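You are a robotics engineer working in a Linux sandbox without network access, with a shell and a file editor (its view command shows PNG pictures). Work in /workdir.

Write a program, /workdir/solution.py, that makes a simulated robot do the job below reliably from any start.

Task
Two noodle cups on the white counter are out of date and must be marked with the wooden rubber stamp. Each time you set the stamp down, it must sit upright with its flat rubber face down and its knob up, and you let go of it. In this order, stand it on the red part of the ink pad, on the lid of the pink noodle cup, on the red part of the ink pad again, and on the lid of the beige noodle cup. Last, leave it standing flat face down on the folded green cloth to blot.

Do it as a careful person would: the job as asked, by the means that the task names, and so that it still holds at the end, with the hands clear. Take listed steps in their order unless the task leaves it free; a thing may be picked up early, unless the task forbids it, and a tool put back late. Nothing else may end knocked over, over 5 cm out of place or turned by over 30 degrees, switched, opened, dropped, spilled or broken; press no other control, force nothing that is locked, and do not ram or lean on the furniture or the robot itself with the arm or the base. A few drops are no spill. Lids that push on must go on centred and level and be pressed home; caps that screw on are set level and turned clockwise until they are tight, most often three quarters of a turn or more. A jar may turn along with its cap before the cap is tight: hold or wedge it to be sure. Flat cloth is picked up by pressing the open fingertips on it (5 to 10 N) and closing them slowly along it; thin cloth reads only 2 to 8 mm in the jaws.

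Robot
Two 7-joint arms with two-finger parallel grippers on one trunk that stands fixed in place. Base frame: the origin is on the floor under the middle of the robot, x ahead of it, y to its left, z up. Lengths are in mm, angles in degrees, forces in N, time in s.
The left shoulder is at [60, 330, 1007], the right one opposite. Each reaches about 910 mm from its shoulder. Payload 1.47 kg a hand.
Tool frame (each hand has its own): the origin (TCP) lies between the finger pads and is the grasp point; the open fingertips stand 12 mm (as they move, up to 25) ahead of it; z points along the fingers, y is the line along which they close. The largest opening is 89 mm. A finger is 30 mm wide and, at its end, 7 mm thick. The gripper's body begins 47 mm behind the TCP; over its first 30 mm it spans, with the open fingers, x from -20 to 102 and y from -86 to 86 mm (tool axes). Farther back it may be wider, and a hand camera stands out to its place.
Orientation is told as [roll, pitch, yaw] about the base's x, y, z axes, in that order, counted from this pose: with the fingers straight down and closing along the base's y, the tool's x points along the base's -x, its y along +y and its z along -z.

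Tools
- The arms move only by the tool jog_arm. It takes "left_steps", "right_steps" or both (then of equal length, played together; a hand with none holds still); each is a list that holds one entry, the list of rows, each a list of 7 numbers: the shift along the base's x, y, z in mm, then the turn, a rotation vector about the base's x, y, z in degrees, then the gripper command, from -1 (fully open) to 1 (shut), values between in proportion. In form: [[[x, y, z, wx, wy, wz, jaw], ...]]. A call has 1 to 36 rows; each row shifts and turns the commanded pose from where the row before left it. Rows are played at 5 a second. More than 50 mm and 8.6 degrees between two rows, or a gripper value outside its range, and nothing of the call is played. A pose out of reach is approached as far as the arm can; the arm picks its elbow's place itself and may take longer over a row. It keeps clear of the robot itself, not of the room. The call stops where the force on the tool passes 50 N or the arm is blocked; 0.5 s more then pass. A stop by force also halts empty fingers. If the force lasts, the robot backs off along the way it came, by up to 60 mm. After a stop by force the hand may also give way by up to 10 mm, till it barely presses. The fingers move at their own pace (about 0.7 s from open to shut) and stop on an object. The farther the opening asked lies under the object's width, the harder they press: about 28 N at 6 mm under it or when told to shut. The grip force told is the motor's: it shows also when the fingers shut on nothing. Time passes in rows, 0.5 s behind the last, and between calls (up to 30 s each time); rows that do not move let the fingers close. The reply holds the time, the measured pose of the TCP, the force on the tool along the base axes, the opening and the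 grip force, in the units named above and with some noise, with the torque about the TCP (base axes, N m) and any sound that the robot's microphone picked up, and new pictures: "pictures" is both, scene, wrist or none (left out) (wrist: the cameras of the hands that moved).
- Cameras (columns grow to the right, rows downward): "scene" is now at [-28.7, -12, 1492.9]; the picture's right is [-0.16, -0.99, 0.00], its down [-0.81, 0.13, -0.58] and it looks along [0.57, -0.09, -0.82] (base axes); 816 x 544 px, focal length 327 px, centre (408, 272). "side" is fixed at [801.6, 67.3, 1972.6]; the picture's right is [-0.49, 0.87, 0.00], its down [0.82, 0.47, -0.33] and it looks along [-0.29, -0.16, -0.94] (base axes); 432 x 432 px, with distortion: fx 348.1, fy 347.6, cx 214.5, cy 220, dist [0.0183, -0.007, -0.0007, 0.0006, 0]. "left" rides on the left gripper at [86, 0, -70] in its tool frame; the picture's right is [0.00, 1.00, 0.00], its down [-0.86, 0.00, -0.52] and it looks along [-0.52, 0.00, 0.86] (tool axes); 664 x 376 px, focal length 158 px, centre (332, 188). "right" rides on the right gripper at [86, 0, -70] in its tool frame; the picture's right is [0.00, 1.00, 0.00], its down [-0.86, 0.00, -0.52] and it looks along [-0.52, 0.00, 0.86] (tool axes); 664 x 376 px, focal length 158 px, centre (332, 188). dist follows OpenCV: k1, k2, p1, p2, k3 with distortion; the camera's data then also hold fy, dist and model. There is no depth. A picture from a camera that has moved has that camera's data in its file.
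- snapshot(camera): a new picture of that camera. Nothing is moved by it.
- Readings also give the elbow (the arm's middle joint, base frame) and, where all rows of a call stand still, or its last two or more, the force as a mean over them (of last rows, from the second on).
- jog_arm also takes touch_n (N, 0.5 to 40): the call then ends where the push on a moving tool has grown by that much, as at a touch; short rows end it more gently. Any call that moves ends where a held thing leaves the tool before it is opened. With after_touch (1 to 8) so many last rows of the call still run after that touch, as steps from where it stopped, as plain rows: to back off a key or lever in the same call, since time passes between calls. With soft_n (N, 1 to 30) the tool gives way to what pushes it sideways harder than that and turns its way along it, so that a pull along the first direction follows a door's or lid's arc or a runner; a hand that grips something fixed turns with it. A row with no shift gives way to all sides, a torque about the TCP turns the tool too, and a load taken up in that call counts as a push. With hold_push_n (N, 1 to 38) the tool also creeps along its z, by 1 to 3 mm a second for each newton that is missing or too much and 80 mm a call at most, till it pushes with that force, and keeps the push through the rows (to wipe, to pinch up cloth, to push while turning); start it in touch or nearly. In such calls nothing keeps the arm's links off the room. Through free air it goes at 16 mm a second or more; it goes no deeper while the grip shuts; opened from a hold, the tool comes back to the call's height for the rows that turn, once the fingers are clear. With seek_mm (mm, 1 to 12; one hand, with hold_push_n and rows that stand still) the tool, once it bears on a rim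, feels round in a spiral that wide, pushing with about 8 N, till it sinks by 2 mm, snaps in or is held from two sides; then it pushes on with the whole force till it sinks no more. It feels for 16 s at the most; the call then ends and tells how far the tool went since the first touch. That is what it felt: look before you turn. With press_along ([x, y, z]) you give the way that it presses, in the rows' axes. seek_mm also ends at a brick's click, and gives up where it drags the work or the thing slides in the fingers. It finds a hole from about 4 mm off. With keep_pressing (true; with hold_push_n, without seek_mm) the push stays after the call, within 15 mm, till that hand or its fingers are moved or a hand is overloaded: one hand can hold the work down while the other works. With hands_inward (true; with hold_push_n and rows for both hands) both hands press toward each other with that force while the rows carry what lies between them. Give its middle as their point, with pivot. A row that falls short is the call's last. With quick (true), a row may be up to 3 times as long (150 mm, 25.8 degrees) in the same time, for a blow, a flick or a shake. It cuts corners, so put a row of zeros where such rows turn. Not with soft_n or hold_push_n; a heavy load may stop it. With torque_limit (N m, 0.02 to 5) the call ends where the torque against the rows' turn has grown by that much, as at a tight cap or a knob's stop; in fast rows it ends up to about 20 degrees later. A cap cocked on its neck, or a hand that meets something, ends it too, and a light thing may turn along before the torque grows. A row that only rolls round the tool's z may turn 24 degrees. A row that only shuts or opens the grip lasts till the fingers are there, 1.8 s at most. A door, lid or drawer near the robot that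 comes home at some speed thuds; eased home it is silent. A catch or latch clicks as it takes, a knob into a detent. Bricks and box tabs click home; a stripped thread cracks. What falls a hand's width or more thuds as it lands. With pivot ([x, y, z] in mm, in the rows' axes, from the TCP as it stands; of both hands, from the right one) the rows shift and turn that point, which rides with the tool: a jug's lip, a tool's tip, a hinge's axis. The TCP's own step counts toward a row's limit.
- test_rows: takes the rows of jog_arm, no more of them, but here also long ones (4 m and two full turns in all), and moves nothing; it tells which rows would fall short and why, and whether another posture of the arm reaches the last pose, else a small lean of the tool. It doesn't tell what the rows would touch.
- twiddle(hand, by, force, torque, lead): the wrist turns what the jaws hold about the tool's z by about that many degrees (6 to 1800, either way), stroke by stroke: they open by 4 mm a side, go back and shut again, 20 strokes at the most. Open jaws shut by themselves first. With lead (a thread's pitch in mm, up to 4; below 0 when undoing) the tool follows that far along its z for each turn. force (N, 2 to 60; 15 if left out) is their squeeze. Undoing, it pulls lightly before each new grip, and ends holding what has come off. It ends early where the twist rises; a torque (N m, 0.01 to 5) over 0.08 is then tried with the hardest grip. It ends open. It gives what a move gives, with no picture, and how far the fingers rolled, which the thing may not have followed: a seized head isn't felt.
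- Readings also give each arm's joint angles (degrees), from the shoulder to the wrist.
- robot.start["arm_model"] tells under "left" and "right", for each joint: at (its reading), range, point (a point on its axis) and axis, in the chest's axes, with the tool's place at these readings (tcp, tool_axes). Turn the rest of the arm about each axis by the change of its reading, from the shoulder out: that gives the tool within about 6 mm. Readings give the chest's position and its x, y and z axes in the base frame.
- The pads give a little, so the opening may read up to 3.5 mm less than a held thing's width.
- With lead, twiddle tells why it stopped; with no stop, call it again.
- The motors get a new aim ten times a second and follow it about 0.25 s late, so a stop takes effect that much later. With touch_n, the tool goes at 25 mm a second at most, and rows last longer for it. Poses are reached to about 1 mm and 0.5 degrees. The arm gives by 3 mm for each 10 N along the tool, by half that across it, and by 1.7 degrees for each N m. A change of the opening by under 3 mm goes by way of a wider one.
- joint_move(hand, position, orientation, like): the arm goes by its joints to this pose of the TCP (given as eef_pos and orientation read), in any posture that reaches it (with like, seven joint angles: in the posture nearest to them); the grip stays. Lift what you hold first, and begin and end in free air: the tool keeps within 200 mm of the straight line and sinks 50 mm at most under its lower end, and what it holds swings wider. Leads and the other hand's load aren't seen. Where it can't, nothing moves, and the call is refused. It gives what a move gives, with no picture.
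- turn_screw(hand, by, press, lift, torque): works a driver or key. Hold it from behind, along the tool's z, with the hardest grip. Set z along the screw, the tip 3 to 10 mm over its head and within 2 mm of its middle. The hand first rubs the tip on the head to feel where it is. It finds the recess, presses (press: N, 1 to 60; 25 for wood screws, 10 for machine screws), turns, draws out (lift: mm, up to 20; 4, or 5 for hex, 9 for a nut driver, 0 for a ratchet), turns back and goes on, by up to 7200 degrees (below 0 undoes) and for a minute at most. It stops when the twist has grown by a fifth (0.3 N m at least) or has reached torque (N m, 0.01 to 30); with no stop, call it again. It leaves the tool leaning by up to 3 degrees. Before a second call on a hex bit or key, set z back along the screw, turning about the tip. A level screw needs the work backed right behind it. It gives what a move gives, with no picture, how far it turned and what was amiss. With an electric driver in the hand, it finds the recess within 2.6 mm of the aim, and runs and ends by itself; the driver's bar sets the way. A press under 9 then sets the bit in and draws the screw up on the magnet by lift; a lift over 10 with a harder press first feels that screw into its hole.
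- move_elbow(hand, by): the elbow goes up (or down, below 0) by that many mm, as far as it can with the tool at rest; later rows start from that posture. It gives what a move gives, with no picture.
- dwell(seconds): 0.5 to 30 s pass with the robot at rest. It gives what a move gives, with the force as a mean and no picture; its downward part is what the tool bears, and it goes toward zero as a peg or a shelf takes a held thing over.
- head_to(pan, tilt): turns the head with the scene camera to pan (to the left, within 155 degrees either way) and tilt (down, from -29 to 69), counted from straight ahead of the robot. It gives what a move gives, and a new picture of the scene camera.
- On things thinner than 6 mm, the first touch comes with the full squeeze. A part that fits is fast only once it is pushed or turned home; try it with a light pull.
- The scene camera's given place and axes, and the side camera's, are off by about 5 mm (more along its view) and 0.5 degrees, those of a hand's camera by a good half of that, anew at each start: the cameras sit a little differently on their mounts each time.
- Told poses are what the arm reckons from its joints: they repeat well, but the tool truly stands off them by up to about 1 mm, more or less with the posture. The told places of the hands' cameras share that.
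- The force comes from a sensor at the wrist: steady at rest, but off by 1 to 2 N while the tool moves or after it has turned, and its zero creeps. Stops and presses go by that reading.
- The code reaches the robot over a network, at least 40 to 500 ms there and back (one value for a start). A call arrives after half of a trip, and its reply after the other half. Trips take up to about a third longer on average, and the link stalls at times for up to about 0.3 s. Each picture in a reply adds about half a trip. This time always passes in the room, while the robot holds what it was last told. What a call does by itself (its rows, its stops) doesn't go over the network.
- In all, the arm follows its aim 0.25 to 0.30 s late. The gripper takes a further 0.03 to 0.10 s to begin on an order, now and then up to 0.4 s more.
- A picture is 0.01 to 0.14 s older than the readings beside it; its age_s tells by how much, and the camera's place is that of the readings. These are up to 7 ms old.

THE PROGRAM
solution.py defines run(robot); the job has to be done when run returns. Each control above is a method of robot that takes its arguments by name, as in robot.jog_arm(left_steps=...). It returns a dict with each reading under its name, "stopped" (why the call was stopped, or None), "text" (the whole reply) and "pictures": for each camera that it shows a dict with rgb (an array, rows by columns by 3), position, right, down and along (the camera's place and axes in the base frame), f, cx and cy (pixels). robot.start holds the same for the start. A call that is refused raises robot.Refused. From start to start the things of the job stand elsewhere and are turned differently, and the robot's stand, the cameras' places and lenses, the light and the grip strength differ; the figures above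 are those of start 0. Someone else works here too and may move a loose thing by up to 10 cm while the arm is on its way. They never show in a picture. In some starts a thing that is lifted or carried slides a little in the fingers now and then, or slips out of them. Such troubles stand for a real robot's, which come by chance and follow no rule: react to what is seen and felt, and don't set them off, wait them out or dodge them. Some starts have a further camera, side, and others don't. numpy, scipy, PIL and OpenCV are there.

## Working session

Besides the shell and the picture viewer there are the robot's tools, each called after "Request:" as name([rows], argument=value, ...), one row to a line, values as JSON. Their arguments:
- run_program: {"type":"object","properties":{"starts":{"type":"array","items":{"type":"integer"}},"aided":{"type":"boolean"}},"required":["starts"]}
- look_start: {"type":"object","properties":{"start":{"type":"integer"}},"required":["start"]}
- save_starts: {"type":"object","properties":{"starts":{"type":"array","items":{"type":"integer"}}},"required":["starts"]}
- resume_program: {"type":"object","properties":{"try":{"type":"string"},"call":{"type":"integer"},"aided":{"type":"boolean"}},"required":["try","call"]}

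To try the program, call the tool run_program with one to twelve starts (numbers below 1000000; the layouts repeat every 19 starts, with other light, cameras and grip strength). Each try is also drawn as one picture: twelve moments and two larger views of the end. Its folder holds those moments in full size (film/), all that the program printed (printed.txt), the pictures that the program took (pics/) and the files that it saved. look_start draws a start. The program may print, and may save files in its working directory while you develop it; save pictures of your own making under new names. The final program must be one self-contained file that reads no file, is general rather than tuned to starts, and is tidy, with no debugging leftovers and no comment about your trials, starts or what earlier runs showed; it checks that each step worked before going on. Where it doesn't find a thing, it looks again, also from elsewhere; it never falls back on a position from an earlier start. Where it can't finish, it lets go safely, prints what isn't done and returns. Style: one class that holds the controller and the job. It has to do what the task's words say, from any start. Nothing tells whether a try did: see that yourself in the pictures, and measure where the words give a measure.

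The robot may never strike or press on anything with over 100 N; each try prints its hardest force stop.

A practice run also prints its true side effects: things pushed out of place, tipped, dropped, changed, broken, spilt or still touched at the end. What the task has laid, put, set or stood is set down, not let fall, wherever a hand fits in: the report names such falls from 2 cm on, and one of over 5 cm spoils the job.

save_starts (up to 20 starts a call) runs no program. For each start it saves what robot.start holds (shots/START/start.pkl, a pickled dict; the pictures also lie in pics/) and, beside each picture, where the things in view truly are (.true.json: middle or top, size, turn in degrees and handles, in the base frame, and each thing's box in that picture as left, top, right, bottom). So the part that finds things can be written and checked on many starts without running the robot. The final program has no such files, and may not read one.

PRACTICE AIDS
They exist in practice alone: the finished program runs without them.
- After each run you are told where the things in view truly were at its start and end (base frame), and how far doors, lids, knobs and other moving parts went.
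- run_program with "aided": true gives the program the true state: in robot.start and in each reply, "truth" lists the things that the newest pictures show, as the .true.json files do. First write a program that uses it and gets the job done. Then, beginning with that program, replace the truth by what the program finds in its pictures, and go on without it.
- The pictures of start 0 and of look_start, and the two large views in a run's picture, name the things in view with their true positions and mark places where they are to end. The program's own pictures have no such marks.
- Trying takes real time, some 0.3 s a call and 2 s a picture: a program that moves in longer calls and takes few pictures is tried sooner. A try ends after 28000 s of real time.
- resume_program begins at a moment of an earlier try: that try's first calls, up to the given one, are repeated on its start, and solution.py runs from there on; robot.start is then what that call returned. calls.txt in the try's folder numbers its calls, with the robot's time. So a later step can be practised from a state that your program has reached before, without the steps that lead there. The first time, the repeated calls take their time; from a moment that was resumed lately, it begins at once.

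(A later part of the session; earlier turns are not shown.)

Request:
run_program(starts=[114,115,116,117,118,119])

```text
start 114: the program ran to its end; ended at 187 s after 142 calls; force stops 0; side effects: none; picture: runs/019_start114/film.png
truly, at the start (base frame, mm): rubber stamp middle [495.0, 17.0, 839.0], turned -78.0 degrees; ink pad top [673.0, -124.0, 814.0], turned -50.0 degrees; prawn noodle cup middle [730.0, 70.0, 856.0], turned -90.0 degrees; mushroom noodle cup middle [650.0, -488.0, 856.0], turned 131.0 degrees; folded cleaning cloth middle [593.0, 312.0, 810.0], turned 146.0 degrees
truly, at the end (base frame, mm): rubber stamp middle [593.0, 311.0, 859.0], turned -11.0 degrees; ink pad top [673.0, -124.0, 814.0], turned -50.0 degrees; prawn noodle cup middle [730.0, 70.0, 856.0], turned -90.0 degrees; mushroom noodle cup middle [650.0, -488.0, 856.0], turned 131.0 degrees; folded cleaning cloth middle [593.0, 312.0, 810.0], turned 146.0 degrees; scan key middle [665.0, 560.0, 829.0], slid to -0.0 (shut 0.0, open 2.0); price checker middle [680.0, 560.0, 814.0], turned -90.0 degrees
truly, parts that move: scan key slides from 0 (shut) to 2 (open) mm: -0 at the start, -0 to -0 on the way, -0 at the end; left counter drawer slides from 0 (shut) to 380 (open) mm: 0 at the start, 0 to 0 on the way, 0 at the end; shop scale tare button slides from 0 (shut) to 2 (open) mm: -0 at the start, -0 to -0 on the way, -0 at the end; biscuit price key slides from 0 (shut) to 2 (open) mm: -0 at the start, -0 to -0 on the way, -0 at the end; rusk price key slides from 0 (shut) to 2 (open) mm: -0 at the start, -0 to -0 on the way, -0 at the end; sweets price key slides from 0 (shut) to 2 (open) mm: -0 at the start, -0 to -0 on the way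, -0 at the end; print key slides from 0 (shut) to 2 (open) mm: -0 at the start, -0 to -0 on the way, -0 at the end; printer lid turns from 0 (shut) to 105 (open) degrees: -0 at the start, -0 to -0 on the way, -0 at the end
On the way to the cloth: the stamp slipped out of the fingers.
Both cups are stamped and the stamp stands on the cloth.

start 115: the program ran to its end; ended at 168 s after 121 calls; force stops 0; side effects: none; picture: runs/019_start115/film.png
truly, at the start (base frame, mm): rubber stamp middle [602.0, -30.0, 839.0], turned 119.0 degrees; ink pad top [714.0, -144.0, 814.0], turned -86.0 degrees; prawn noodle cup middle [716.0, 35.0, 856.0], turned -178.0 degrees; mushroom noodle cup middle [736.0, -309.0, 856.0], turned -118.0 degrees; folded cleaning cloth middle [665.0, 257.0, 810.0], turned -153.0 degrees
truly, at the end (base frame, mm): rubber stamp middle [665.0, 254.0, 859.0], turned 136.0 degrees; ink pad top [714.0, -144.0, 814.0], turned -86.0 degrees; prawn noodle cup middle [716.0, 35.0, 856.0], turned -178.0 degrees; mushroom noodle cup middle [736.0, -309.0, 856.0], turned -118.0 degrees; folded cleaning cloth middle [665.0, 257.0, 810.0], turned -153.0 degrees
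truly, parts that move: biscuit price key slides from 0 (shut) to 2 (open) mm: -0 at the start, -0 to -0 on the way, -0 at the end; rusk price key slides from 0 (shut) to 2 (open) mm: -0 at the start, -0 to -0 on the way, -0 at the end; left counter drawer slides from 0 (shut) to 380 (open) mm: 0 at the start, 0 to 0 on the way, 0 at the end; shop scale tare button slides from 0 (shut) to 2 (open) mm: -0 at the start, -0 to -0 on the way, -0 at the end; sweets price key slides from 0 (shut) to 2 (open) mm: -0 at the start, -0 to -0 on the way, -0 at the end; print key slides from 0 (shut) to 2 (open) mm: -0 at the start, -0 to -0 on the way, -0 at the end; printer lid turns from 0 (shut) to 105 (open) degrees: -0 at the start, -0 to -0 on the way, -0 at the end; scan key slides from 0 (shut) to 2 (open) mm: -0 at the start, -0 to -0 on the way, -0 at the end
Both cups are stamped and the stamp stands on the cloth.

start 116: the program ran to its end; ended at 146 s after 121 calls; force stops 0; side effects: none; picture: runs/019_start116/film.png
truly, at the start (base frame, mm): rubber stamp middle [642.0, 79.0, 839.0], turned -16.0 degrees; ink pad top [752.0, -146.0, 814.0], turned 67.0 degrees; prawn noodle cup middle [768.0, 44.0, 856.0], turned 87.0 degrees; mushroom noodle cup middle [660.0, -358.0, 856.0], turned 110.0 degrees; folded cleaning cloth middle [708.0, 318.0, 810.0], turned -162.0 degrees
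truly, at the end (base frame, mm): rubber stamp middle [687.0, 292.0, 859.0], turned -59.0 degrees; ink pad top [752.0, -146.0, 814.0], turned 67.0 degrees; prawn noodle cup middle [768.0, 44.0, 856.0], turned 87.0 degrees; mushroom noodle cup middle [660.0, -358.0, 856.0], turned 110.0 degrees; folded cleaning cloth middle [708.0, 318.0, 810.0], turned -162.0 degrees
truly, parts that move: biscuit price key slides from 0 (shut) to 2 (open) mm: -0 at the start, -0 to -0 on the way, -0 at the end; shop scale tare button slides from 0 (shut) to 2 (open) mm: -0 at the start, -0 to -0 on the way, -0 at the end; rusk price key slides from 0 (shut) to 2 (open) mm: -0 at the start, -0 to -0 on the way, -0 at the end; sweets price key slides from 0 (shut) to 2 (open) mm: -0 at the start, -0 to -0 on the way, -0 at the end; print key slides from 0 (shut) to 2 (open) mm: -0 at the start, -0 to -0 on the way, -0 at the end; left counter drawer slides from 0 (shut) to 380 (open) mm: 0 at the start, 0 to 0 on the way, 0 at the end; printer lid turns from 0 (shut) to 105 (open) degrees: -0 at the start, -0 to -0 on the way, -0 at the end; right counter drawer slides from 0 (shut) to 380 (open) mm: 0 at the start, 0 to 0 on the way, 0 at the end
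Both cups are stamped and the stamp stands on the cloth.

start 117: the program ran to its end; ended at 168 s after 121 calls; force stops 0; side effects: none; picture: runs/019_start117/film.png
truly, at the start (base frame, mm): rubber stamp middle [749.0, -106.0, 839.0], turned -161.0 degrees; ink pad top [557.0, -167.0, 814.0], turned -131.0 degrees; prawn noodle cup middle [719.0, 36.0, 856.0], turned 59.0 degrees; mushroom noodle cup middle [687.0, -432.0, 856.0], turned 87.0 degrees; folded cleaning cloth middle [741.0, 307.0, 810.0], turned 152.0 degrees; ink pad middle [584.0, -191.0, 808.0], turned -131.0 degrees
truly, at the end (base frame, mm): rubber stamp middle [713.0, 284.0, 859.0], turned -62.0 degrees; ink pad top [557.0, -167.0, 814.0], turned -131.0 degrees; prawn noodle cup middle [719.0, 36.0, 856.0], turned 59.0 degrees; mushroom noodle cup middle [687.0, -432.0, 856.0], turned 87.0 degrees; folded cleaning cloth middle [741.0, 307.0, 810.0], turned 152.0 degrees
truly, parts that move: print key slides from 0 (shut) to 2 (open) mm: -0 at the start, -0 to -0 on the way, -0 at the end; sweets price key slides from 0 (shut) to 2 (open) mm: -0 at the start, -0 to -0 on the way, -0 at the end; rusk price key slides from 0 (shut) to 2 (open) mm: -0 at the start, -0 to -0 on the way, -0 at the end; biscuit price key slides from 0 (shut) to 2 (open) mm: -0 at the start, -0 to -0 on the way, -0 at the end; shop scale tare button slides from 0 (shut) to 2 (open) mm: -0 at the start, -0 to -0 on the way, -0 at the end; printer lid turns from 0 (shut) to 105 (open) degrees: -0 at the start, -0 to -0 on the way, -0 at the end; left counter drawer slides from 0 (shut) to 380 (open) mm: 0 at the start, 0 to 0 on the way, 0 at the end; right counter drawer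 slides from 0 (shut) to 380 (open) mm: 0 at the start, 0 to 0 on the way, 0 at the end
Both cups are stamped and the stamp stands on the cloth.

start 118: the program ran to its end; ended at 159 s after 142 calls; force stops 0; side effects: none; picture: runs/019_start118/film.png
truly, at the start (base frame, mm): rubber stamp middle [653.0, 25.0, 839.0], turned 80.0 degrees; ink pad top [659.0, -209.0, 814.0], turned 91.0 degrees; prawn noodle cup middle [760.0, -33.0, 856.0], turned 93.0 degrees; mushroom noodle cup middle [649.0, -354.0, 856.0], turned 82.0 degrees; folded cleaning cloth middle [690.0, 185.0, 810.0], turned -110.0 degrees
truly, at the end (base frame, mm): rubber stamp middle [693.0, 184.0, 859.0], turned 126.0 degrees; ink pad top [659.0, -209.0, 814.0], turned 91.0 degrees; prawn noodle cup middle [760.0, -33.0, 856.0], turned 93.0 degrees; mushroom noodle cup middle [649.0, -354.0, 856.0], turned 82.0 degrees; folded cleaning cloth middle [690.0, 185.0, 810.0], turned -110.0 degrees
truly, parts that move: shop scale tare button slides from 0 (shut) to 2 (open) mm: -0 at the start, -0 to -0 on the way, -0 at the end; biscuit price key slides from 0 (shut) to 2 (open) mm: -0 at the start, -0 to -0 on the way, -0 at the end; rusk price key slides from 0 (shut) to 2 (open) mm: -0 at the start, -0 to -0 on the way, -0 at the end; sweets price key slides from 0 (shut) to 2 (open) mm: -0 at the start, -0 to -0 on the way, -0 at the end; print key slides from 0 (shut) to 2 (open) mm: -0 at the start, -0 to -0 on the way, -0 at the end; left counter drawer slides from 0 (shut) to 380 (open) mm: 0 at the start, 0 to 0 on the way, 0 at the end; printer lid turns from 0 (shut) to 105 (open) degrees: -0 at the start, -0 to -0 on the way, -0 at the end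; scan key slides from 0 (shut) to 2 (open) mm: -0 at the start, -0 to -0 on the way, -0 at the end
Both cups are stamped and the stamp stands on the cloth.

start 119: the program ran to its end; ended at 171 s after 121 calls; force stops 0; side effects: none; picture: runs/019_start119/film.png
truly, at the start (base frame, mm): rubber stamp middle [603.0, -12.0, 839.0], turned 124.0 degrees; ink pad top [651.0, -165.0, 814.0], turned 92.0 degrees; prawn noodle cup middle [720.0, 45.0, 856.0], turned -91.0 degrees; mushroom noodle cup middle [597.0, -330.0, 856.0], turned -147.0 degrees; folded cleaning cloth middle [570.0, 333.0, 810.0], turned 136.0 degrees; ink pad middle [615.0, -166.0, 808.0], turned 92.0 degrees
truly, at the end (base frame, mm): rubber stamp middle [569.0, 333.0, 859.0], turned 145.0 degrees; ink pad top [651.0, -165.0, 814.0], turned 92.0 degrees; prawn noodle cup middle [720.0, 45.0, 856.0], turned -91.0 degrees; mushroom noodle cup middle [597.0, -330.0, 856.0], turned -147.0 degrees; folded cleaning cloth middle [570.0, 333.0, 810.0], turned 136.0 degrees; scan key middle [665.0, 560.0, 829.0], slid to -0.0 (shut 0.0, open 2.0); price checker middle [680.0, 560.0, 814.0], turned -90.0 degrees
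truly, parts that move: scan key slides from 0 (shut) to 2 (open) mm: -0 at the start, -0 to -0 on the way, -0 at the end; rusk price key slides from 0 (shut) to 2 (open) mm: -0 at the start, -0 to -0 on the way, -0 at the end; biscuit price key slides from 0 (shut) to 2 (open) mm: -0 at the start, -0 to -0 on the way, -0 at the end; sweets price key slides from 0 (shut) to 2 (open) mm: -0 at the start, -0 to -0 on the way, -0 at the end; print key slides from 0 (shut) to 2 (open) mm: -0 at the start, -0 to -0 on the way, -0 at the end; shop scale tare button slides from 0 (shut) to 2 (open) mm: -0 at the start, -0 to -0 on the way, -0 at the end; left counter drawer slides from 0 (shut) to 380 (open) mm: 0 at the start, 0 to 0 on the way, 0 at the end; printer lid turns from 0 (shut) to 105 (open) degrees: -0 at the start, -0 to -0 on the way, -0 at the end
Both cups are stamped and the stamp stands on the cloth.
```

```bash
cd /workdir && ls runs | tail -20 && wc -l solution.py src/*.py
```

```text
011_start2
011_start3
012_start1
012_start4
012_start5
013_start1
013_start5
013_start6
013_start7
014_start6
015_start6
016_start1
017_start7
018_start4
019_start114
019_start115
019_start116
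019_start117
019_start118
019_start119
  1235 solution.py
   279 src/a_geometry.py
   310 src/b_vision.py
   646 src/c_job.py
  2470 total
```

```bash
cd /workdir && cat src/a_geometry.py
```

```text
"""Mark two noodle cups with a rubber stamp, inking it before each, then blot it on the cloth.

Things are found by fitting their outlines to colour maps of the pictures. For each step a
grip is chosen that the arm can use both where the stamp is and where it has to go; where no
arm reaches both, the stamp is passed from hand to hand in the air. Poses are 4 x 4 matrices
in the base frame, in mm; angles are in degrees.
"""
from itertools import islice, product

import cv2
import numpy as np
from numpy.linalg import inv, norm
from scipy.optimize import minimize
from scipy.spatial.transform import Rotation

STEPS = ('ink pad', 'pink cup', 'ink pad', 'beige cup', 'cloth')
CUPS = ('pink cup', 'beige cup')
ROUNDS_PER_STEP = 12

COUNTER, LID = 800., 912.
TOP = {'ink pad': 814., 'pink cup': LID, 'beige cup': LID, 'cloth': 820.}
# Seen from above, each thing is a box with rounded corners: half length, half width, radius.
FOOTPRINT = {'ink pad': (45, 26, 10), 'pink cup': (0, 0, 72), 'beige cup': (0, 0, 72),
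             'cloth': (65, 65, 15)}
WORK_AREA = np.array([[400., -760.], [1000., 560.]])

SIDE = {'left': 1, 'right': -1}
OTHER = {'left': 'right', 'right': 'left', 'knob': 'block', 'block': 'knob'}
SHOULDER = {hand: np.array([60., 330. * side, 1007.]) for hand, side in SIDE.items()}
REST_POSTURE = [0, -30, 0, 120, 0, 70, 0]
WRIST_BEHIND_TCP, WRIST_OFFSET, ARM_LENGTH = 247., 76., 642.
FULL_OPENING = 89.
HAND_CAMERA = np.array([86., 0., -70.])
UNTURNED_TOOL = np.diag([-1., 1., -1.])
UP = np.array([0., 0., 1.])

# The stamp's frame: origin in the middle of the rubber face, x along the block, z to the knob.
MIDDLE = np.array([0., 0., 33.])
BLOCK = (-31, 31, -16, 16, 0, 18)
# It is held by its knob or by the ends of its block: the point, the width and the jaws' opening.
HOLD = {'knob': np.array([0., 0., 61.]), 'block': np.array([0., 0., 11.])}
WIDTH = {'knob': 31., 'block': 62.}
OPENING = {'knob': 66., 'block': FULL_OPENING}


# ---------------------------------------------------------------- geometry

def pose(position=(0, 0, 0), rotation=np.eye(3)):
    result = np.eye(4)
    result[:3, :3], result[:3, 3] = rotation, position
    return result


def turn(x=0., y=0., z=0.):
    return Rotation.from_rotvec([x, y, z], degrees=True).as_matrix()


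def aim(heading, tilt):
    """Tool axes with the fingers tilted from straight down toward heading, camera on top."""
    return turn(z=heading) @ turn(y=-tilt) @ np.diag([1., -1., -1.])


def shifted(poses, by):
    result = np.array(poses)
    result[..., :3, 3] += by
    return result


def raised(poses, by):
    return shifted(poses, np.multiply.outer(by, UP))


def apply(poses, points):
    """Points (P x 3) as carried by one pose, or by each of many."""
    return points @ np.swapaxes(poses[..., :3, :3], -1, -2) + poses[..., None, :3, 3]


def step_between(a, b):
    """Shift and rotation vector that lead from pose a to pose b."""
    spin = Rotation.from_matrix(b[:3, :3] @ a[:3, :3].T).as_rotvec(degrees=True)
    return np.r_[b[:3, 3] - a[:3, 3], spin]


def between(a, b, count=9):
    step = step_between(a, b)
    return [pose(a[:3, 3] + part * step[:3], turn(*part * step[3:]) @ a[:3, :3])
            for part in np.linspace(0, 1, count)]


def distance(a, b):
    return norm(a[..., :3, 3] - b[..., :3, 3], axis=-1)


def twist(a, b):
    """The angle of the turn that leads from one orientation to the other."""
    trace = (a[..., :3, :3] * b[..., :3, :3]).sum((-1, -2))
    return np.degrees(np.arccos(np.clip((trace - 1) / 2, -1, 1)))


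def unit(vectors):
    return vectors / (norm(vectors, axis=-1, keepdims=True) + 1e-9)


def angle(a, b):
    return np.degrees(np.arccos(np.clip((unit(a) * unit(b)).sum(-1), -1, 1)))


def bearing(vectors):
    return np.degrees(np.arctan2(vectors[..., 1], vectors[..., 0]))


def box_points(box, spacing=np.inf):
    """A grid on the surface of a box given as (x0, x1, y0, y1, z0, z1)."""
    low, high = np.sort(np.reshape(box, (3, 2)).astype(float)).T
    axes = [np.linspace(a, b, 2 + int((b - a) / spacing)) for a, b in zip(low, high)]
    grid = np.stack(np.meshgrid(*axes), -1).reshape(-1, 3)
    return grid[((grid == low) | (grid == high)).any(1)]


def box_distance(points, box):
    low, high = np.sort(np.reshape(box, (3, 2))).T
    return norm(points - np.clip(points, low, high), axis=-1)


def lathe(*profile, sides=20):
    """Points of a round body given by (radius, height) pairs."""
    a = np.linspace(0, 2 * np.pi, sides, endpoint=False)
    return np.vstack([np.c_[r * np.cos(a), r * np.sin(a), np.full(sides, z)] for r, z in profile])


def outside(points, place, footprint):
    """How far points lie outside a footprint, as seen from above."""
    local = np.abs((points[..., :2] - place[:2, 3]) @ place[:2, :2])
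    return norm(np.maximum(local - footprint[:2], 0), axis=-1) - footprint[2]


# ---------------------------------------------------------------- the hand and the stamp

def fingertip(opening):
    """How far the fingertips stand ahead of the TCP."""
    return np.sqrt(55 ** 2 - (opening / 2 - 9) ** 2) - 30


def hand_boxes(opening):
    """Finger plates, finger backs, links, palm, body, camera and its bracket, in tool axes."""
    y, tip = opening / 2, fingertip(opening)
    finger = [(-15, 15, y, y + 8, tip - 38, tip),
              (-10, 10, y + 2, y + 14, tip - 55, tip - 30),
              (-16, 16, y - 4, y + 26, tip - 66, tip - 44),
              (-16, 16, 10, y + 42, -85, tip - 60)]
    both = [(x0, x1, s * y0, s * y1, z0, z1) for x0, x1, y0, y1, z0, z1 in finger for s in (1, -1)]
    return both + [(-23, 23, -48, 48, -78, -46), (-42, 42, -48, 48, -190, -78),
                   (70, 104, -17, 17, -92, -55), (40, 90, -9, 9, -130, -88)]


def hand_balls(*openings):
    """The hand and the wrist at these openings as balls (x, y, z, radius) to be kept clear."""
    parts = [(lathe((WRIST_OFFSET, -WRIST_BEHIND_TCP), sides=8), 58)]
    for opening in openings:
        boxes = hand_boxes(opening)
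        parts += [(box_points(box), 3) for box in boxes[:4]]
        parts += [(box_points(box, 60), 8) for box in boxes[4:]]
    return np.unique(np.vstack([np.c_[points, np.full(len(points), radius)]
                                for points, radius in parts]), axis=0)


def grips_on(part):
    """Tool poses in the stamp's frame that hold this part, and how awkward each one is.

    Those tilted by more than 90 degrees come from the rubber's side, for a fallen stamp.
    """
    grips, costs = [], []
    if part == 'knob':
        for heading in range(0, 360, 15):
            for tilt in (10, 20, 28, 36, 44, 52, 60, 70, 80, 90, 102, 114, 126):
                axes = aim(heading, tilt)
                grips.append(pose(HOLD[part] - 10 * axes[:, 2], axes))
                costs.append(min(((tilt - 26) / 25) ** 2, 9))
    else:
        tip = fingertip(WIDTH[part])
        for side in (1, -1):
            for tilt in (58, 70, 76, 83, 90, 102, 114, 126, 140, 155, 170):
                axes = aim(90 * side, tilt)
                position = ([0, 9 * side, 4] - axes @ [-15, 0, tip] if tilt <= 90
                            else HOLD[part] - (tip - 8) * axes[:, 2])
                grips.append(pose(position, axes))
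                costs.append(4 + min(((tilt - 74) / 15) ** 2, 2))
    grips = np.vstack([grips, np.array(grips) @ pose(rotation=turn(z=180))])
    costs = np.r_[costs, np.add(costs, 2)]  # the second half has the camera below
    boxes = hand_boxes(WIDTH[part])[0 if part == 'knob' else 4:]
    block = apply(inv(grips), box_points(BLOCK, 8))
    free = np.min([box_distance(block, box).min(1) for box in boxes], axis=0) > 2
    return grips[free], costs[free]


def upper_side(stamp):
    """Points on that side of the block which faces up most, 8 mm or more from its edges."""
    up = stamp[2, :3]
    normal = np.sign(up) * (np.abs(up) == np.abs(up).max())
    core = box_points(np.add(BLOCK, (8, -8) * 3), 16)
    heights = core @ normal
    return apply(stamp, core[heights == heights.max()] + 8 * normal)


def pointing_at(points):
    """Poses of the shut hand, leaning every way, with its lowest edge on one of the points."""
    edges = {0: (-15, 0), 90: (0, 7), -90: (0, -7)}
    return np.array([pose(point, aim(heading, tilt) @ turn(z=roll)) @ pose((-x, -y, -fingertip(0)))
                     for point in points for heading in range(0, 360, 20)
                     for tilt in (15, 30, 45, 60) for roll, (x, y) in edges.items()])


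def cup_gap(cup, tools, balls):
    """How near these balls come to a cup's tapering wall."""
    local = apply(tools, balls[:, :3]) - cup[:3, 3]
    wall = norm(local[..., :2], axis=-1) - 68 - .17 * np.minimum(local[..., 2], 0)
    return (np.maximum(wall, local[..., 2] - 3) - balls[:, 3]).min(-1)


def hands_fit(knob, block, margin):
    """Whether, with these two grips, either hand can come or go while the other one holds."""
    def boxes(opening, way):
        return [(*box[:4], box[4] - way, box[5])
                for box in hand_boxes(opening) + [(-70, 70, -70, 70, -320, -190)]]

    if angle(knob[:3, 2], block[:3, 2]) < 70:
        return False
    for at_knob, at_block in ((boxes(OPENING['knob'], 60), boxes(WIDTH['block'], 0)),
                              (boxes(WIDTH['knob'], 0), boxes(OPENING['block'], 60))):
        points = np.vstack([box_points(box, 9 if box[5] > -20 else 22) for box in at_block])
        points = apply(inv(knob) @ block, points)
        if any(box_distance(points, box).min() < margin for box in at_knob):
            return False
    return True


def easy_pose(hand, positions):
    """The orientations that suit an arm best at these positions."""
    outward = unit((positions - SHOULDER[hand]) * [1, 1, 0])
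    axes = outward, np.cross(UP, outward), np.broadcast_to(UP, outward.shape)
    return np.stack(axes, -1) @ aim(0, 28)


def strain(hand, tools):
    """How hard these tool poses are for an arm, there and at carrying height; inf if too far."""
    along, easy = tools[..., :3, 2], easy_pose(hand, tools[..., :3, 3])
    stretch = 0
    for places in (tools, raised(tools, np.maximum(LID + 95 - tools[..., 2, 3], 0))):
        to_shoulder = SHOULDER[hand] - places[..., :3, 3] + WRIST_BEHIND_TCP * along
        inward = unit(to_shoulder - along * (to_shoulder * along).sum(-1, keepdims=True))
        stretch = np.maximum(stretch, norm(to_shoulder - WRIST_OFFSET * inward, axis=-1))
    cost = ((angle(along, easy[..., 2]) / 35) ** 2 + (twist(tools, easy) / 60) ** 2
            + (np.maximum(stretch - 590, 0) / 40) ** 2)
    return np.where(stretch < ARM_LENGTH, cost, np.inf)


def best_first(costs, count=10):
    """Indices of some finite costs: the lowest ones, then ever more thinly spread."""
    order = np.argsort(costs, axis=None)[:np.isfinite(costs).sum()]
    ranks = np.unique((1.6 ** np.arange(count)).astype(int) - 1)
    return order[ranks[ranks < len(order)]]


def backed(tool, way):
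    return tool @ pose((0, 0, -way))


GRIPS = {part: grips_on(part) for part in WIDTH}
BALLS = {part: hand_balls(WIDTH[part], OPENING[part]) for part in WIDTH}
SHUT_BALLS = hand_balls(0)
PARKED = {hand: pose((380, 480 * side, 1130), aim(0, 30)) for hand, side in SIDE.items()}
STAMP_POINTS = np.vstack([box_points(BLOCK), lathe((16, 61), (8, 77), sides=8)])
# Orientations of the stamp for passing it from hand to hand: upright, or leaning any way.
PASSING = np.array([turn(z=yaw) for yaw in range(0, 360, 15)]
                   + [turn(z=yaw) @ turn(x=lean) @ turn(z=spin) for lean in (35, 70, 105)
                      for yaw in range(0, 360, 30) for spin in range(0, 360, 45)])
RUBBER = box_points((-29, 29, -14, 14, 0, 0))
```

```bash
cd /workdir && cat src/b_vision.py
```

```text
# ---------------------------------------------------------------- vision

# Outlines are unions of convex parts. A thing to stand the stamp on has its origin on its top.
CUP_SHAPE = [lathe((66, 0), (47, COUNTER - LID), sides=32)]
SHAPES = {
    'ink pad': [box_points((-50, 50, -31, 31, 0, 0))],
    'pink cup': CUP_SHAPE,
    'beige cup': CUP_SHAPE,
    'cloth': [box_points((-76, 76, -76, 76, -16, -3))],
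    'stamp': [box_points((-29.7, 29.7, -14.3, 14.3, 1, 16.5)),
              lathe((8.5, 16), (7.7, 37), sides=10),
              lathe((7.7, 37), (14.4, 56.5), (15.1, 62.5), (12.3, 70.5), (8, 75), (.5, 77))],
}
# The corners of the stamp's paper label, clockwise as seen from outside.
LABEL = np.array([[-25, 15, 6], [25, 15, 6], [25, 15, 15], [-25, 15, 15.]])
# At rest it stands, lies on a long side, or lies on the end of its block and on its knob.
LEANS = (turn(), turn(x=90), turn(x=-90), turn(y=110))
OPEN_FINGERS = [np.array([(x, side * y, z) for x in (-14.7, 14.7) for y, z in (
    (44.6, 10.3), (51.9, 10.3), (44.6, -28), (53.4, -28))]) for side in (1, -1)]

# Hue and saturation after white balance: first what a thing surely is, then what it may be
# (print on the cups, red light thrown back on the wood). Before a plain background the
# stamp's red rubber and its thin edges count too.
COLOURS = {
    'stamp': ((19, 36, .33, .70), (8, 38, .30, .75)),
    'whole stamp': ((-4, 38, .26, .78), (-12, 42, .19, .85)),
    'ink pad': ((-6, 10, .38, .92), (-8, 12, .22, .95)),
    'pink cup': ((-30, -2, .14, .46), (-30, 48, .085, .80)),
    'beige cup': ((27, 47, .13, .37), (5, 50, .085, .80)),
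    'cloth': ((100, 140, .19, .60), (90, 150, .15, .70)),
}
GOOD_MATCH = .75


def make_view(picture):
    """A picture's camera, with its colours balanced on the bright neutral surfaces."""
    rgb = picture['rgb']
    if picture.get('dist') is not None:
        lens = np.array([[picture['f'], 0, picture['cx']],
                         [0, picture.get('fy', picture['f']), picture['cy']], [0, 0, 1]])
        rgb = cv2.undistort(rgb, lens, np.array(picture['dist'], float))
    rgb = cv2.GaussianBlur(rgb.astype(np.float32) + 1, (0, 0), .6)
    some = rgb[::4, ::4].reshape(-1, 3)
    neutral = some[(some.max(1) < 250) & (some.min(1) > 50) & (some.max(1) < 1.3 * some.min(1))]
    if len(neutral) < 100:
        neutral = some
    white = np.median(neutral[neutral.sum(1) >= np.median(neutral.sum(1))], axis=0)
    hue, saturation, value = cv2.split(cv2.cvtColor(rgb / white, cv2.COLOR_RGB2HSV))
    return {'position': np.array(picture['position'], float),
            'axes': np.column_stack([picture['right'], picture['down'], picture['along']]),
            'f': picture['f'], 'centre': np.array([picture['cx'], picture['cy']]),
            'hue': (hue + 60) % 360 - 60, 'saturation': saturation, 'value': value,
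            'plain': np.zeros(value.shape, np.uint8), 'covers': [], 'maps': {}}


def colour_map(view, name):
    """Per pixel: 1 for the thing's colour, -1 for another, 0 where it tells nothing."""
    def within(hue_low, hue_high, low, high):
        hue, saturation = view['hue'], view['saturation']
        return np.clip(np.minimum(np.minimum(hue - hue_low, hue_high - hue) / 2,
                                  np.minimum(saturation - low, high - saturation) / .035), -1, 1)

    if name not in view['maps']:
        sure, possible = COLOURS[name]
        weight = np.maximum(within(*sure), np.minimum(within(*possible), 0))
        view['maps'][name] = weight * (view['value'] > .13)
    return view['maps'][name]


def depth(view, points):
    return (points - view['position']) @ view['axes'][:, 2]


def project(view, points):
    local = (points - view['position']) @ view['axes']
    return view['centre'] + view['f'] * local[..., :2] / np.maximum(local[..., 2:], 8)


def at_height(view, pixel, z):
    """The point at height z that shows at this pixel."""
    ray = view['axes'] @ np.r_[(pixel - view['centre']) / view['f'], 1]
    return view['position'] + ray * (z - view['position'][2]) / min(ray[2], -1e-3)


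def paint(canvas, pixels, value=1):
    corners = np.round((np.clip(pixels, -2000, 3000) - .5) * 16).astype(np.int32)
    cv2.fillConvexPoly(canvas, cv2.convexHull(corners), value, shift=4)


def range_to(view, name, place):
    return norm(apply(place, np.vstack(SHAPES[name])).mean(0) - view['position'])


def grown(mask, pixels):
    return cv2.dilate(mask, np.ones((2 * pixels + 1,) * 2, np.uint8))


def silhouette(view, parts, place):
    mask = np.zeros(view['value'].shape, np.uint8)
    for points in (apply(place, part) for part in parts):
        if depth(view, points).min() > 8:
            paint(mask, project(view, points))
    return mask


def cover(view, name, parts, place, brightest=np.inf):
    """Notes the pixels that these convex parts may hide, but for those too bright for them."""
    mask = grown(silhouette(view, parts, place), 1) & (view['value'] < brightest)
    nearness = range_to(view, name, place) if name in SHAPES else 0
    view['covers'].append((name, nearness, grown(mask, 1)))


def window_on(view, name, place):
    """An enlarged cut of the colour map round the thing; hidden pixels tell nothing against it."""
    def cut(image):
        return cv2.warpAffine(image, np.c_[scale * np.eye(2), shift], (200, 200))

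    pixels = project(view, apply(place, np.vstack(SHAPES[name])))
    low, high = pixels.min(0), pixels.max(0)
    size = np.clip((high - low).max(), 8, 600)
    corner, scale = (low + high) / 2 - .85 * size, 200 / (1.7 * size)
    shift = (.5 - corner) * scale - .5
    weight = cut(colour_map(view, name))
    if name == 'stamp':  # thin streaks of its colour are print on a cup
        solid = cv2.morphologyEx(weight, cv2.MORPH_OPEN, np.ones((7, 7), np.uint8))
        weight = np.where(cut(view['plain']), cut(colour_map(view, 'whole stamp')),
                          np.minimum(weight, np.maximum(solid, 0)))
    shown, farness = cut(np.ones_like(view['plain'])), range_to(view, name, place)
    for other, nearness, mask in view['covers']:
        if other != name and nearness < farness:
            hidden = cut(mask) > 0
            shown[hidden] = 0
            weight[hidden] = 0 if other in CUPS else np.maximum(weight[hidden], 0)
    return {'view': view, 'corner': corner, 'scale': scale, 'shown': shown, 'weight': weight}


def outline(window, name, place):
    """The mask of the thing's own colour in a window, if it stood at this place."""
    def pixels(points):
        return (project(window['view'], apply(place, points)) - window['corner']) * window['scale']

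    mask = np.zeros((200, 200), np.uint8)
    paint(mask, pixels(SHAPES[name][0]))
    if name == 'stamp' and cv2.contourArea(pixels(LABEL).astype(np.float32), oriented=True) > 0:
        paint(mask, pixels(LABEL), 0)
    for part in SHAPES[name][1:]:
        paint(mask, pixels(part))
    return mask


def match(view, name, place, least_shown=.3, if_hidden=0.):
    """How well the picture agrees with the thing at this place, from 0 to 1."""
    window = window_on(view, name, place)
    inside = outline(window, name, place)
    shown = (inside * np.maximum(window['shown'], window['weight'])).sum()
    if shown <= least_shown * inside.sum():
        return if_hidden
    around = grown(inside, 12) - inside
    right, wrong = np.maximum(window['weight'], 0), np.maximum(-window['weight'], 0)
    hits = (right * inside).sum()
    misses = (wrong * inside).sum() + (right * around).sum()
    return float(hits / max(hits + misses, (.8 if name == 'stamp' else .5) * shown))


def descend(cost, count, sizes=(1., -.5)):
    """Looks for the least cost near zero, with a fresh simplex of each given size."""
    x = np.zeros(count)
    for size in sizes:
        simplex = x + np.vstack([np.zeros(count), size * np.eye(count)])
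        x = minimize(cost, x, method='Nelder-Mead', options={
            'initial_simplex': simplex, 'xatol': .03, 'fatol': 1e-3, 'maxfev': 70 * count}).x
    return x


def camera_offset(view, tool, brightness):
    """How far a hand camera sits off its told place (tool axes), by the dark open fingers."""
    pixels = project(view, apply(tool, np.vstack(OPEN_FINGERS)))
    corner = np.maximum(pixels.min(0) - [25, 18], 0).astype(int)
    width, height = (np.ptp(pixels, axis=0) * [1, .65] + [50, 18]).astype(int)
    cut = cv2.GaussianBlur(brightness.astype(np.float32), (0, 0), .5)
    cut = cut[corner[1]:corner[1] + height, corner[0]:corner[0] + width]
    dark = np.percentile(cut, 6) + 1
    level = (dark + np.maximum(grown(cut, 4), 2.5 * dark)) / 2
    weight = np.clip((level - cut) / (.6 * (level - dark)), -1, 1).astype(np.float32)
    weight = cv2.resize(weight, None, fx=3, fy=3)

    def misfit(x):
        mask = np.zeros(weight.shape, np.uint8)
        for finger in OPEN_FINGERS:
            paint(mask, 3 * (project(view, apply(tool, finger - 3 * x)) - corner))
        return .001 * x @ x - np.vdot(weight, mask) / 25000

    return 3 * descend(misfit, 3, (1., -.5, .3))


def fit(views, name, guess, leeway, axes=np.eye(3), pivot=MIDDLE):
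    """Moves the thing till its outline fits the pictures.

    leeway holds the likely errors of the guess along the given axes and about them (through
    the pivot, a point of the thing), 0 for none.
    """
    free = np.flatnonzero(leeway)
    windows = [window_on(view, name, guess) for view in views]
    area = sum(float(outline(w, name, guess).sum()) for w in windows) + 1
    pivot = apply(guess, pivot[None])[0]

    def moved(x):
        step = np.zeros(6)
        step[free] = x * np.asarray(leeway)[free]
        spin = turn(*axes @ step[3:])
        return pose(pivot + axes @ step[:3] - spin @ pivot, spin) @ guess

    def misfit(x):
        place = moved(x)
        gain = sum(np.vdot(w['weight'], outline(w, name, place)) for w in windows)
        return .003 * x @ x - gain / area

    return moved(descend(misfit, len(free)))


def fit_stamp(views, guess, leeway, **about):
    """The stamp fitted with its label to either side, as (agreement, pose)."""
    found = []
    for half_turn in (np.eye(4), pose(rotation=turn(z=180))):
        place = fit(views, 'stamp', guess @ half_turn, leeway, **about)
        found.append((min(match(view, 'stamp', place) for view in views), place @ half_turn))
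    return max(found, key=lambda pair: pair[0])


def sliding(spread, name='stamp'):
    """The leeway of a thing that may have slid on what it rests on."""
    return spread, spread, 0, 0, 0, 0 if name in CUPS else 1.5 * spread


def blobs(view, name, height, area):
    """Middle pixels of the patches of the thing's colour that suit its place and its area."""
    mask = (cv2.GaussianBlur(colour_map(view, name), (0, 0), 1.2) > .15).astype(np.uint8)
    mask = cv2.morphologyEx(mask, cv2.MORPH_CLOSE, np.ones((5, 5), np.uint8))
    _, _, stats, middles = cv2.connectedComponentsWithStats(mask)
    for count, pixel in zip(stats[1:, cv2.CC_STAT_AREA], middles[1:] + .5):
        point = at_height(view, pixel, height)
        share = count * (depth(view, point) / view['f']) ** 2 / area
        if .15 < share < 4 and (np.clip(point[:2], *WORK_AREA) == point[:2]).all():
            yield pixel


def locate(view, name, last=None):
    """The pose of the pad, a cup or the cloth: near its last one, else anywhere; or None."""
    if last is not None:
        place = fit([view], name, last, sliding(6, name))
        if distance(place, last) < 20 and match(view, name, place) > GOOD_MATCH:
            return place
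    middle = TOP[name] - (35 if name in CUPS else 0)
    best, found = GOOD_MATCH, None
    for pixel in blobs(view, name, middle, np.prod(np.ptp(SHAPES[name][0], axis=0)[:2])):
        point = np.r_[at_height(view, pixel, middle)[:2], TOP[name]]
        if last is not None and norm(point - last[:3, 3]) > 260:
            continue
        guesses = [pose(point, turn(z=yaw)) for yaw in range(0, 1 if name in CUPS else 180, 15)]
        place = max(guesses, key=lambda guess: match(view, name, guess))
        for spread in (15, 6):
            place = fit([view], name, place, sliding(spread, name))
        agreement = match(view, name, place, least_shown=.6)
        if agreement > best:
            best, found = agreement, place
    return found


def resting_pose(view, pixel, floor, lean):
    """The stamp, leaning so, turned and slid on the floor to cover the colour near a pixel."""
    def placed(pixel, yaw):
        rotation = turn(z=yaw) @ lean
        return pose(at_height(view, pixel, height) - rotation @ MIDDLE, rotation)

    height = floor - ((STAMP_POINTS - MIDDLE) @ lean.T)[:, 2].min()
    window, best = window_on(view, 'stamp', placed(pixel, 45)), (-np.inf, None)
    weight = np.pad(window['weight'], 30)[::2, ::2].astype(np.float32)
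    for yaw in range(0, 360, 15):
        mask = outline(window, 'stamp', placed(pixel, yaw))[::2, ::2].astype(np.float32)
        _, gain, _, at = cv2.minMaxLoc(cv2.matchTemplate(weight, mask, cv2.TM_CCORR))
        if gain > best[0]:
            best = gain, placed(pixel + (2 * np.array(at) - 30) / window['scale'], yaw)
    return best[1]


def search_stamp(views, things, near, radius=np.inf):
    """Likely poses of the stamp at rest on the counter or on a thing, with their agreement."""
    view, found = views[0], []
    for name, floor in [(None, COUNTER)] + [(name, TOP[name]) for name in things]:
        for pixel in blobs(view, 'stamp', floor + 25, 2200):
            point = at_height(view, pixel, floor + 25)
            off = {other: outside(point, things[other], FOOTPRINT[other]) for other in things}
            buried = any(off[other] < -22 and TOP[other] > floor for other in things)
            if buried or off.get(name, 0) > 10 or norm((point - near)[:2]) > radius:
                continue
            for lean in LEANS:
                guess = resting_pose(view, pixel, floor, lean)
                if match(view, 'stamp', guess) > .3:
                    found.append(fit_stamp(views, guess, sliding(6)))
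    return sorted(found, key=lambda pair: -pair[0])


def stamp_near(views, things, point):
    """The stamp's best pose near a point, as (agreement, pose); it may lean on something."""
    found = search_stamp(views, things, point, 150)
    leaning = [fit_stamp(views, guess, (5, 5, 8, 14, 14, 10)) for _, guess in found[:3]]
    found += [(agreement - .06, place) for agreement, place in leaning]
    return max(found, key=lambda pair: pair[0], default=(0, None))
```

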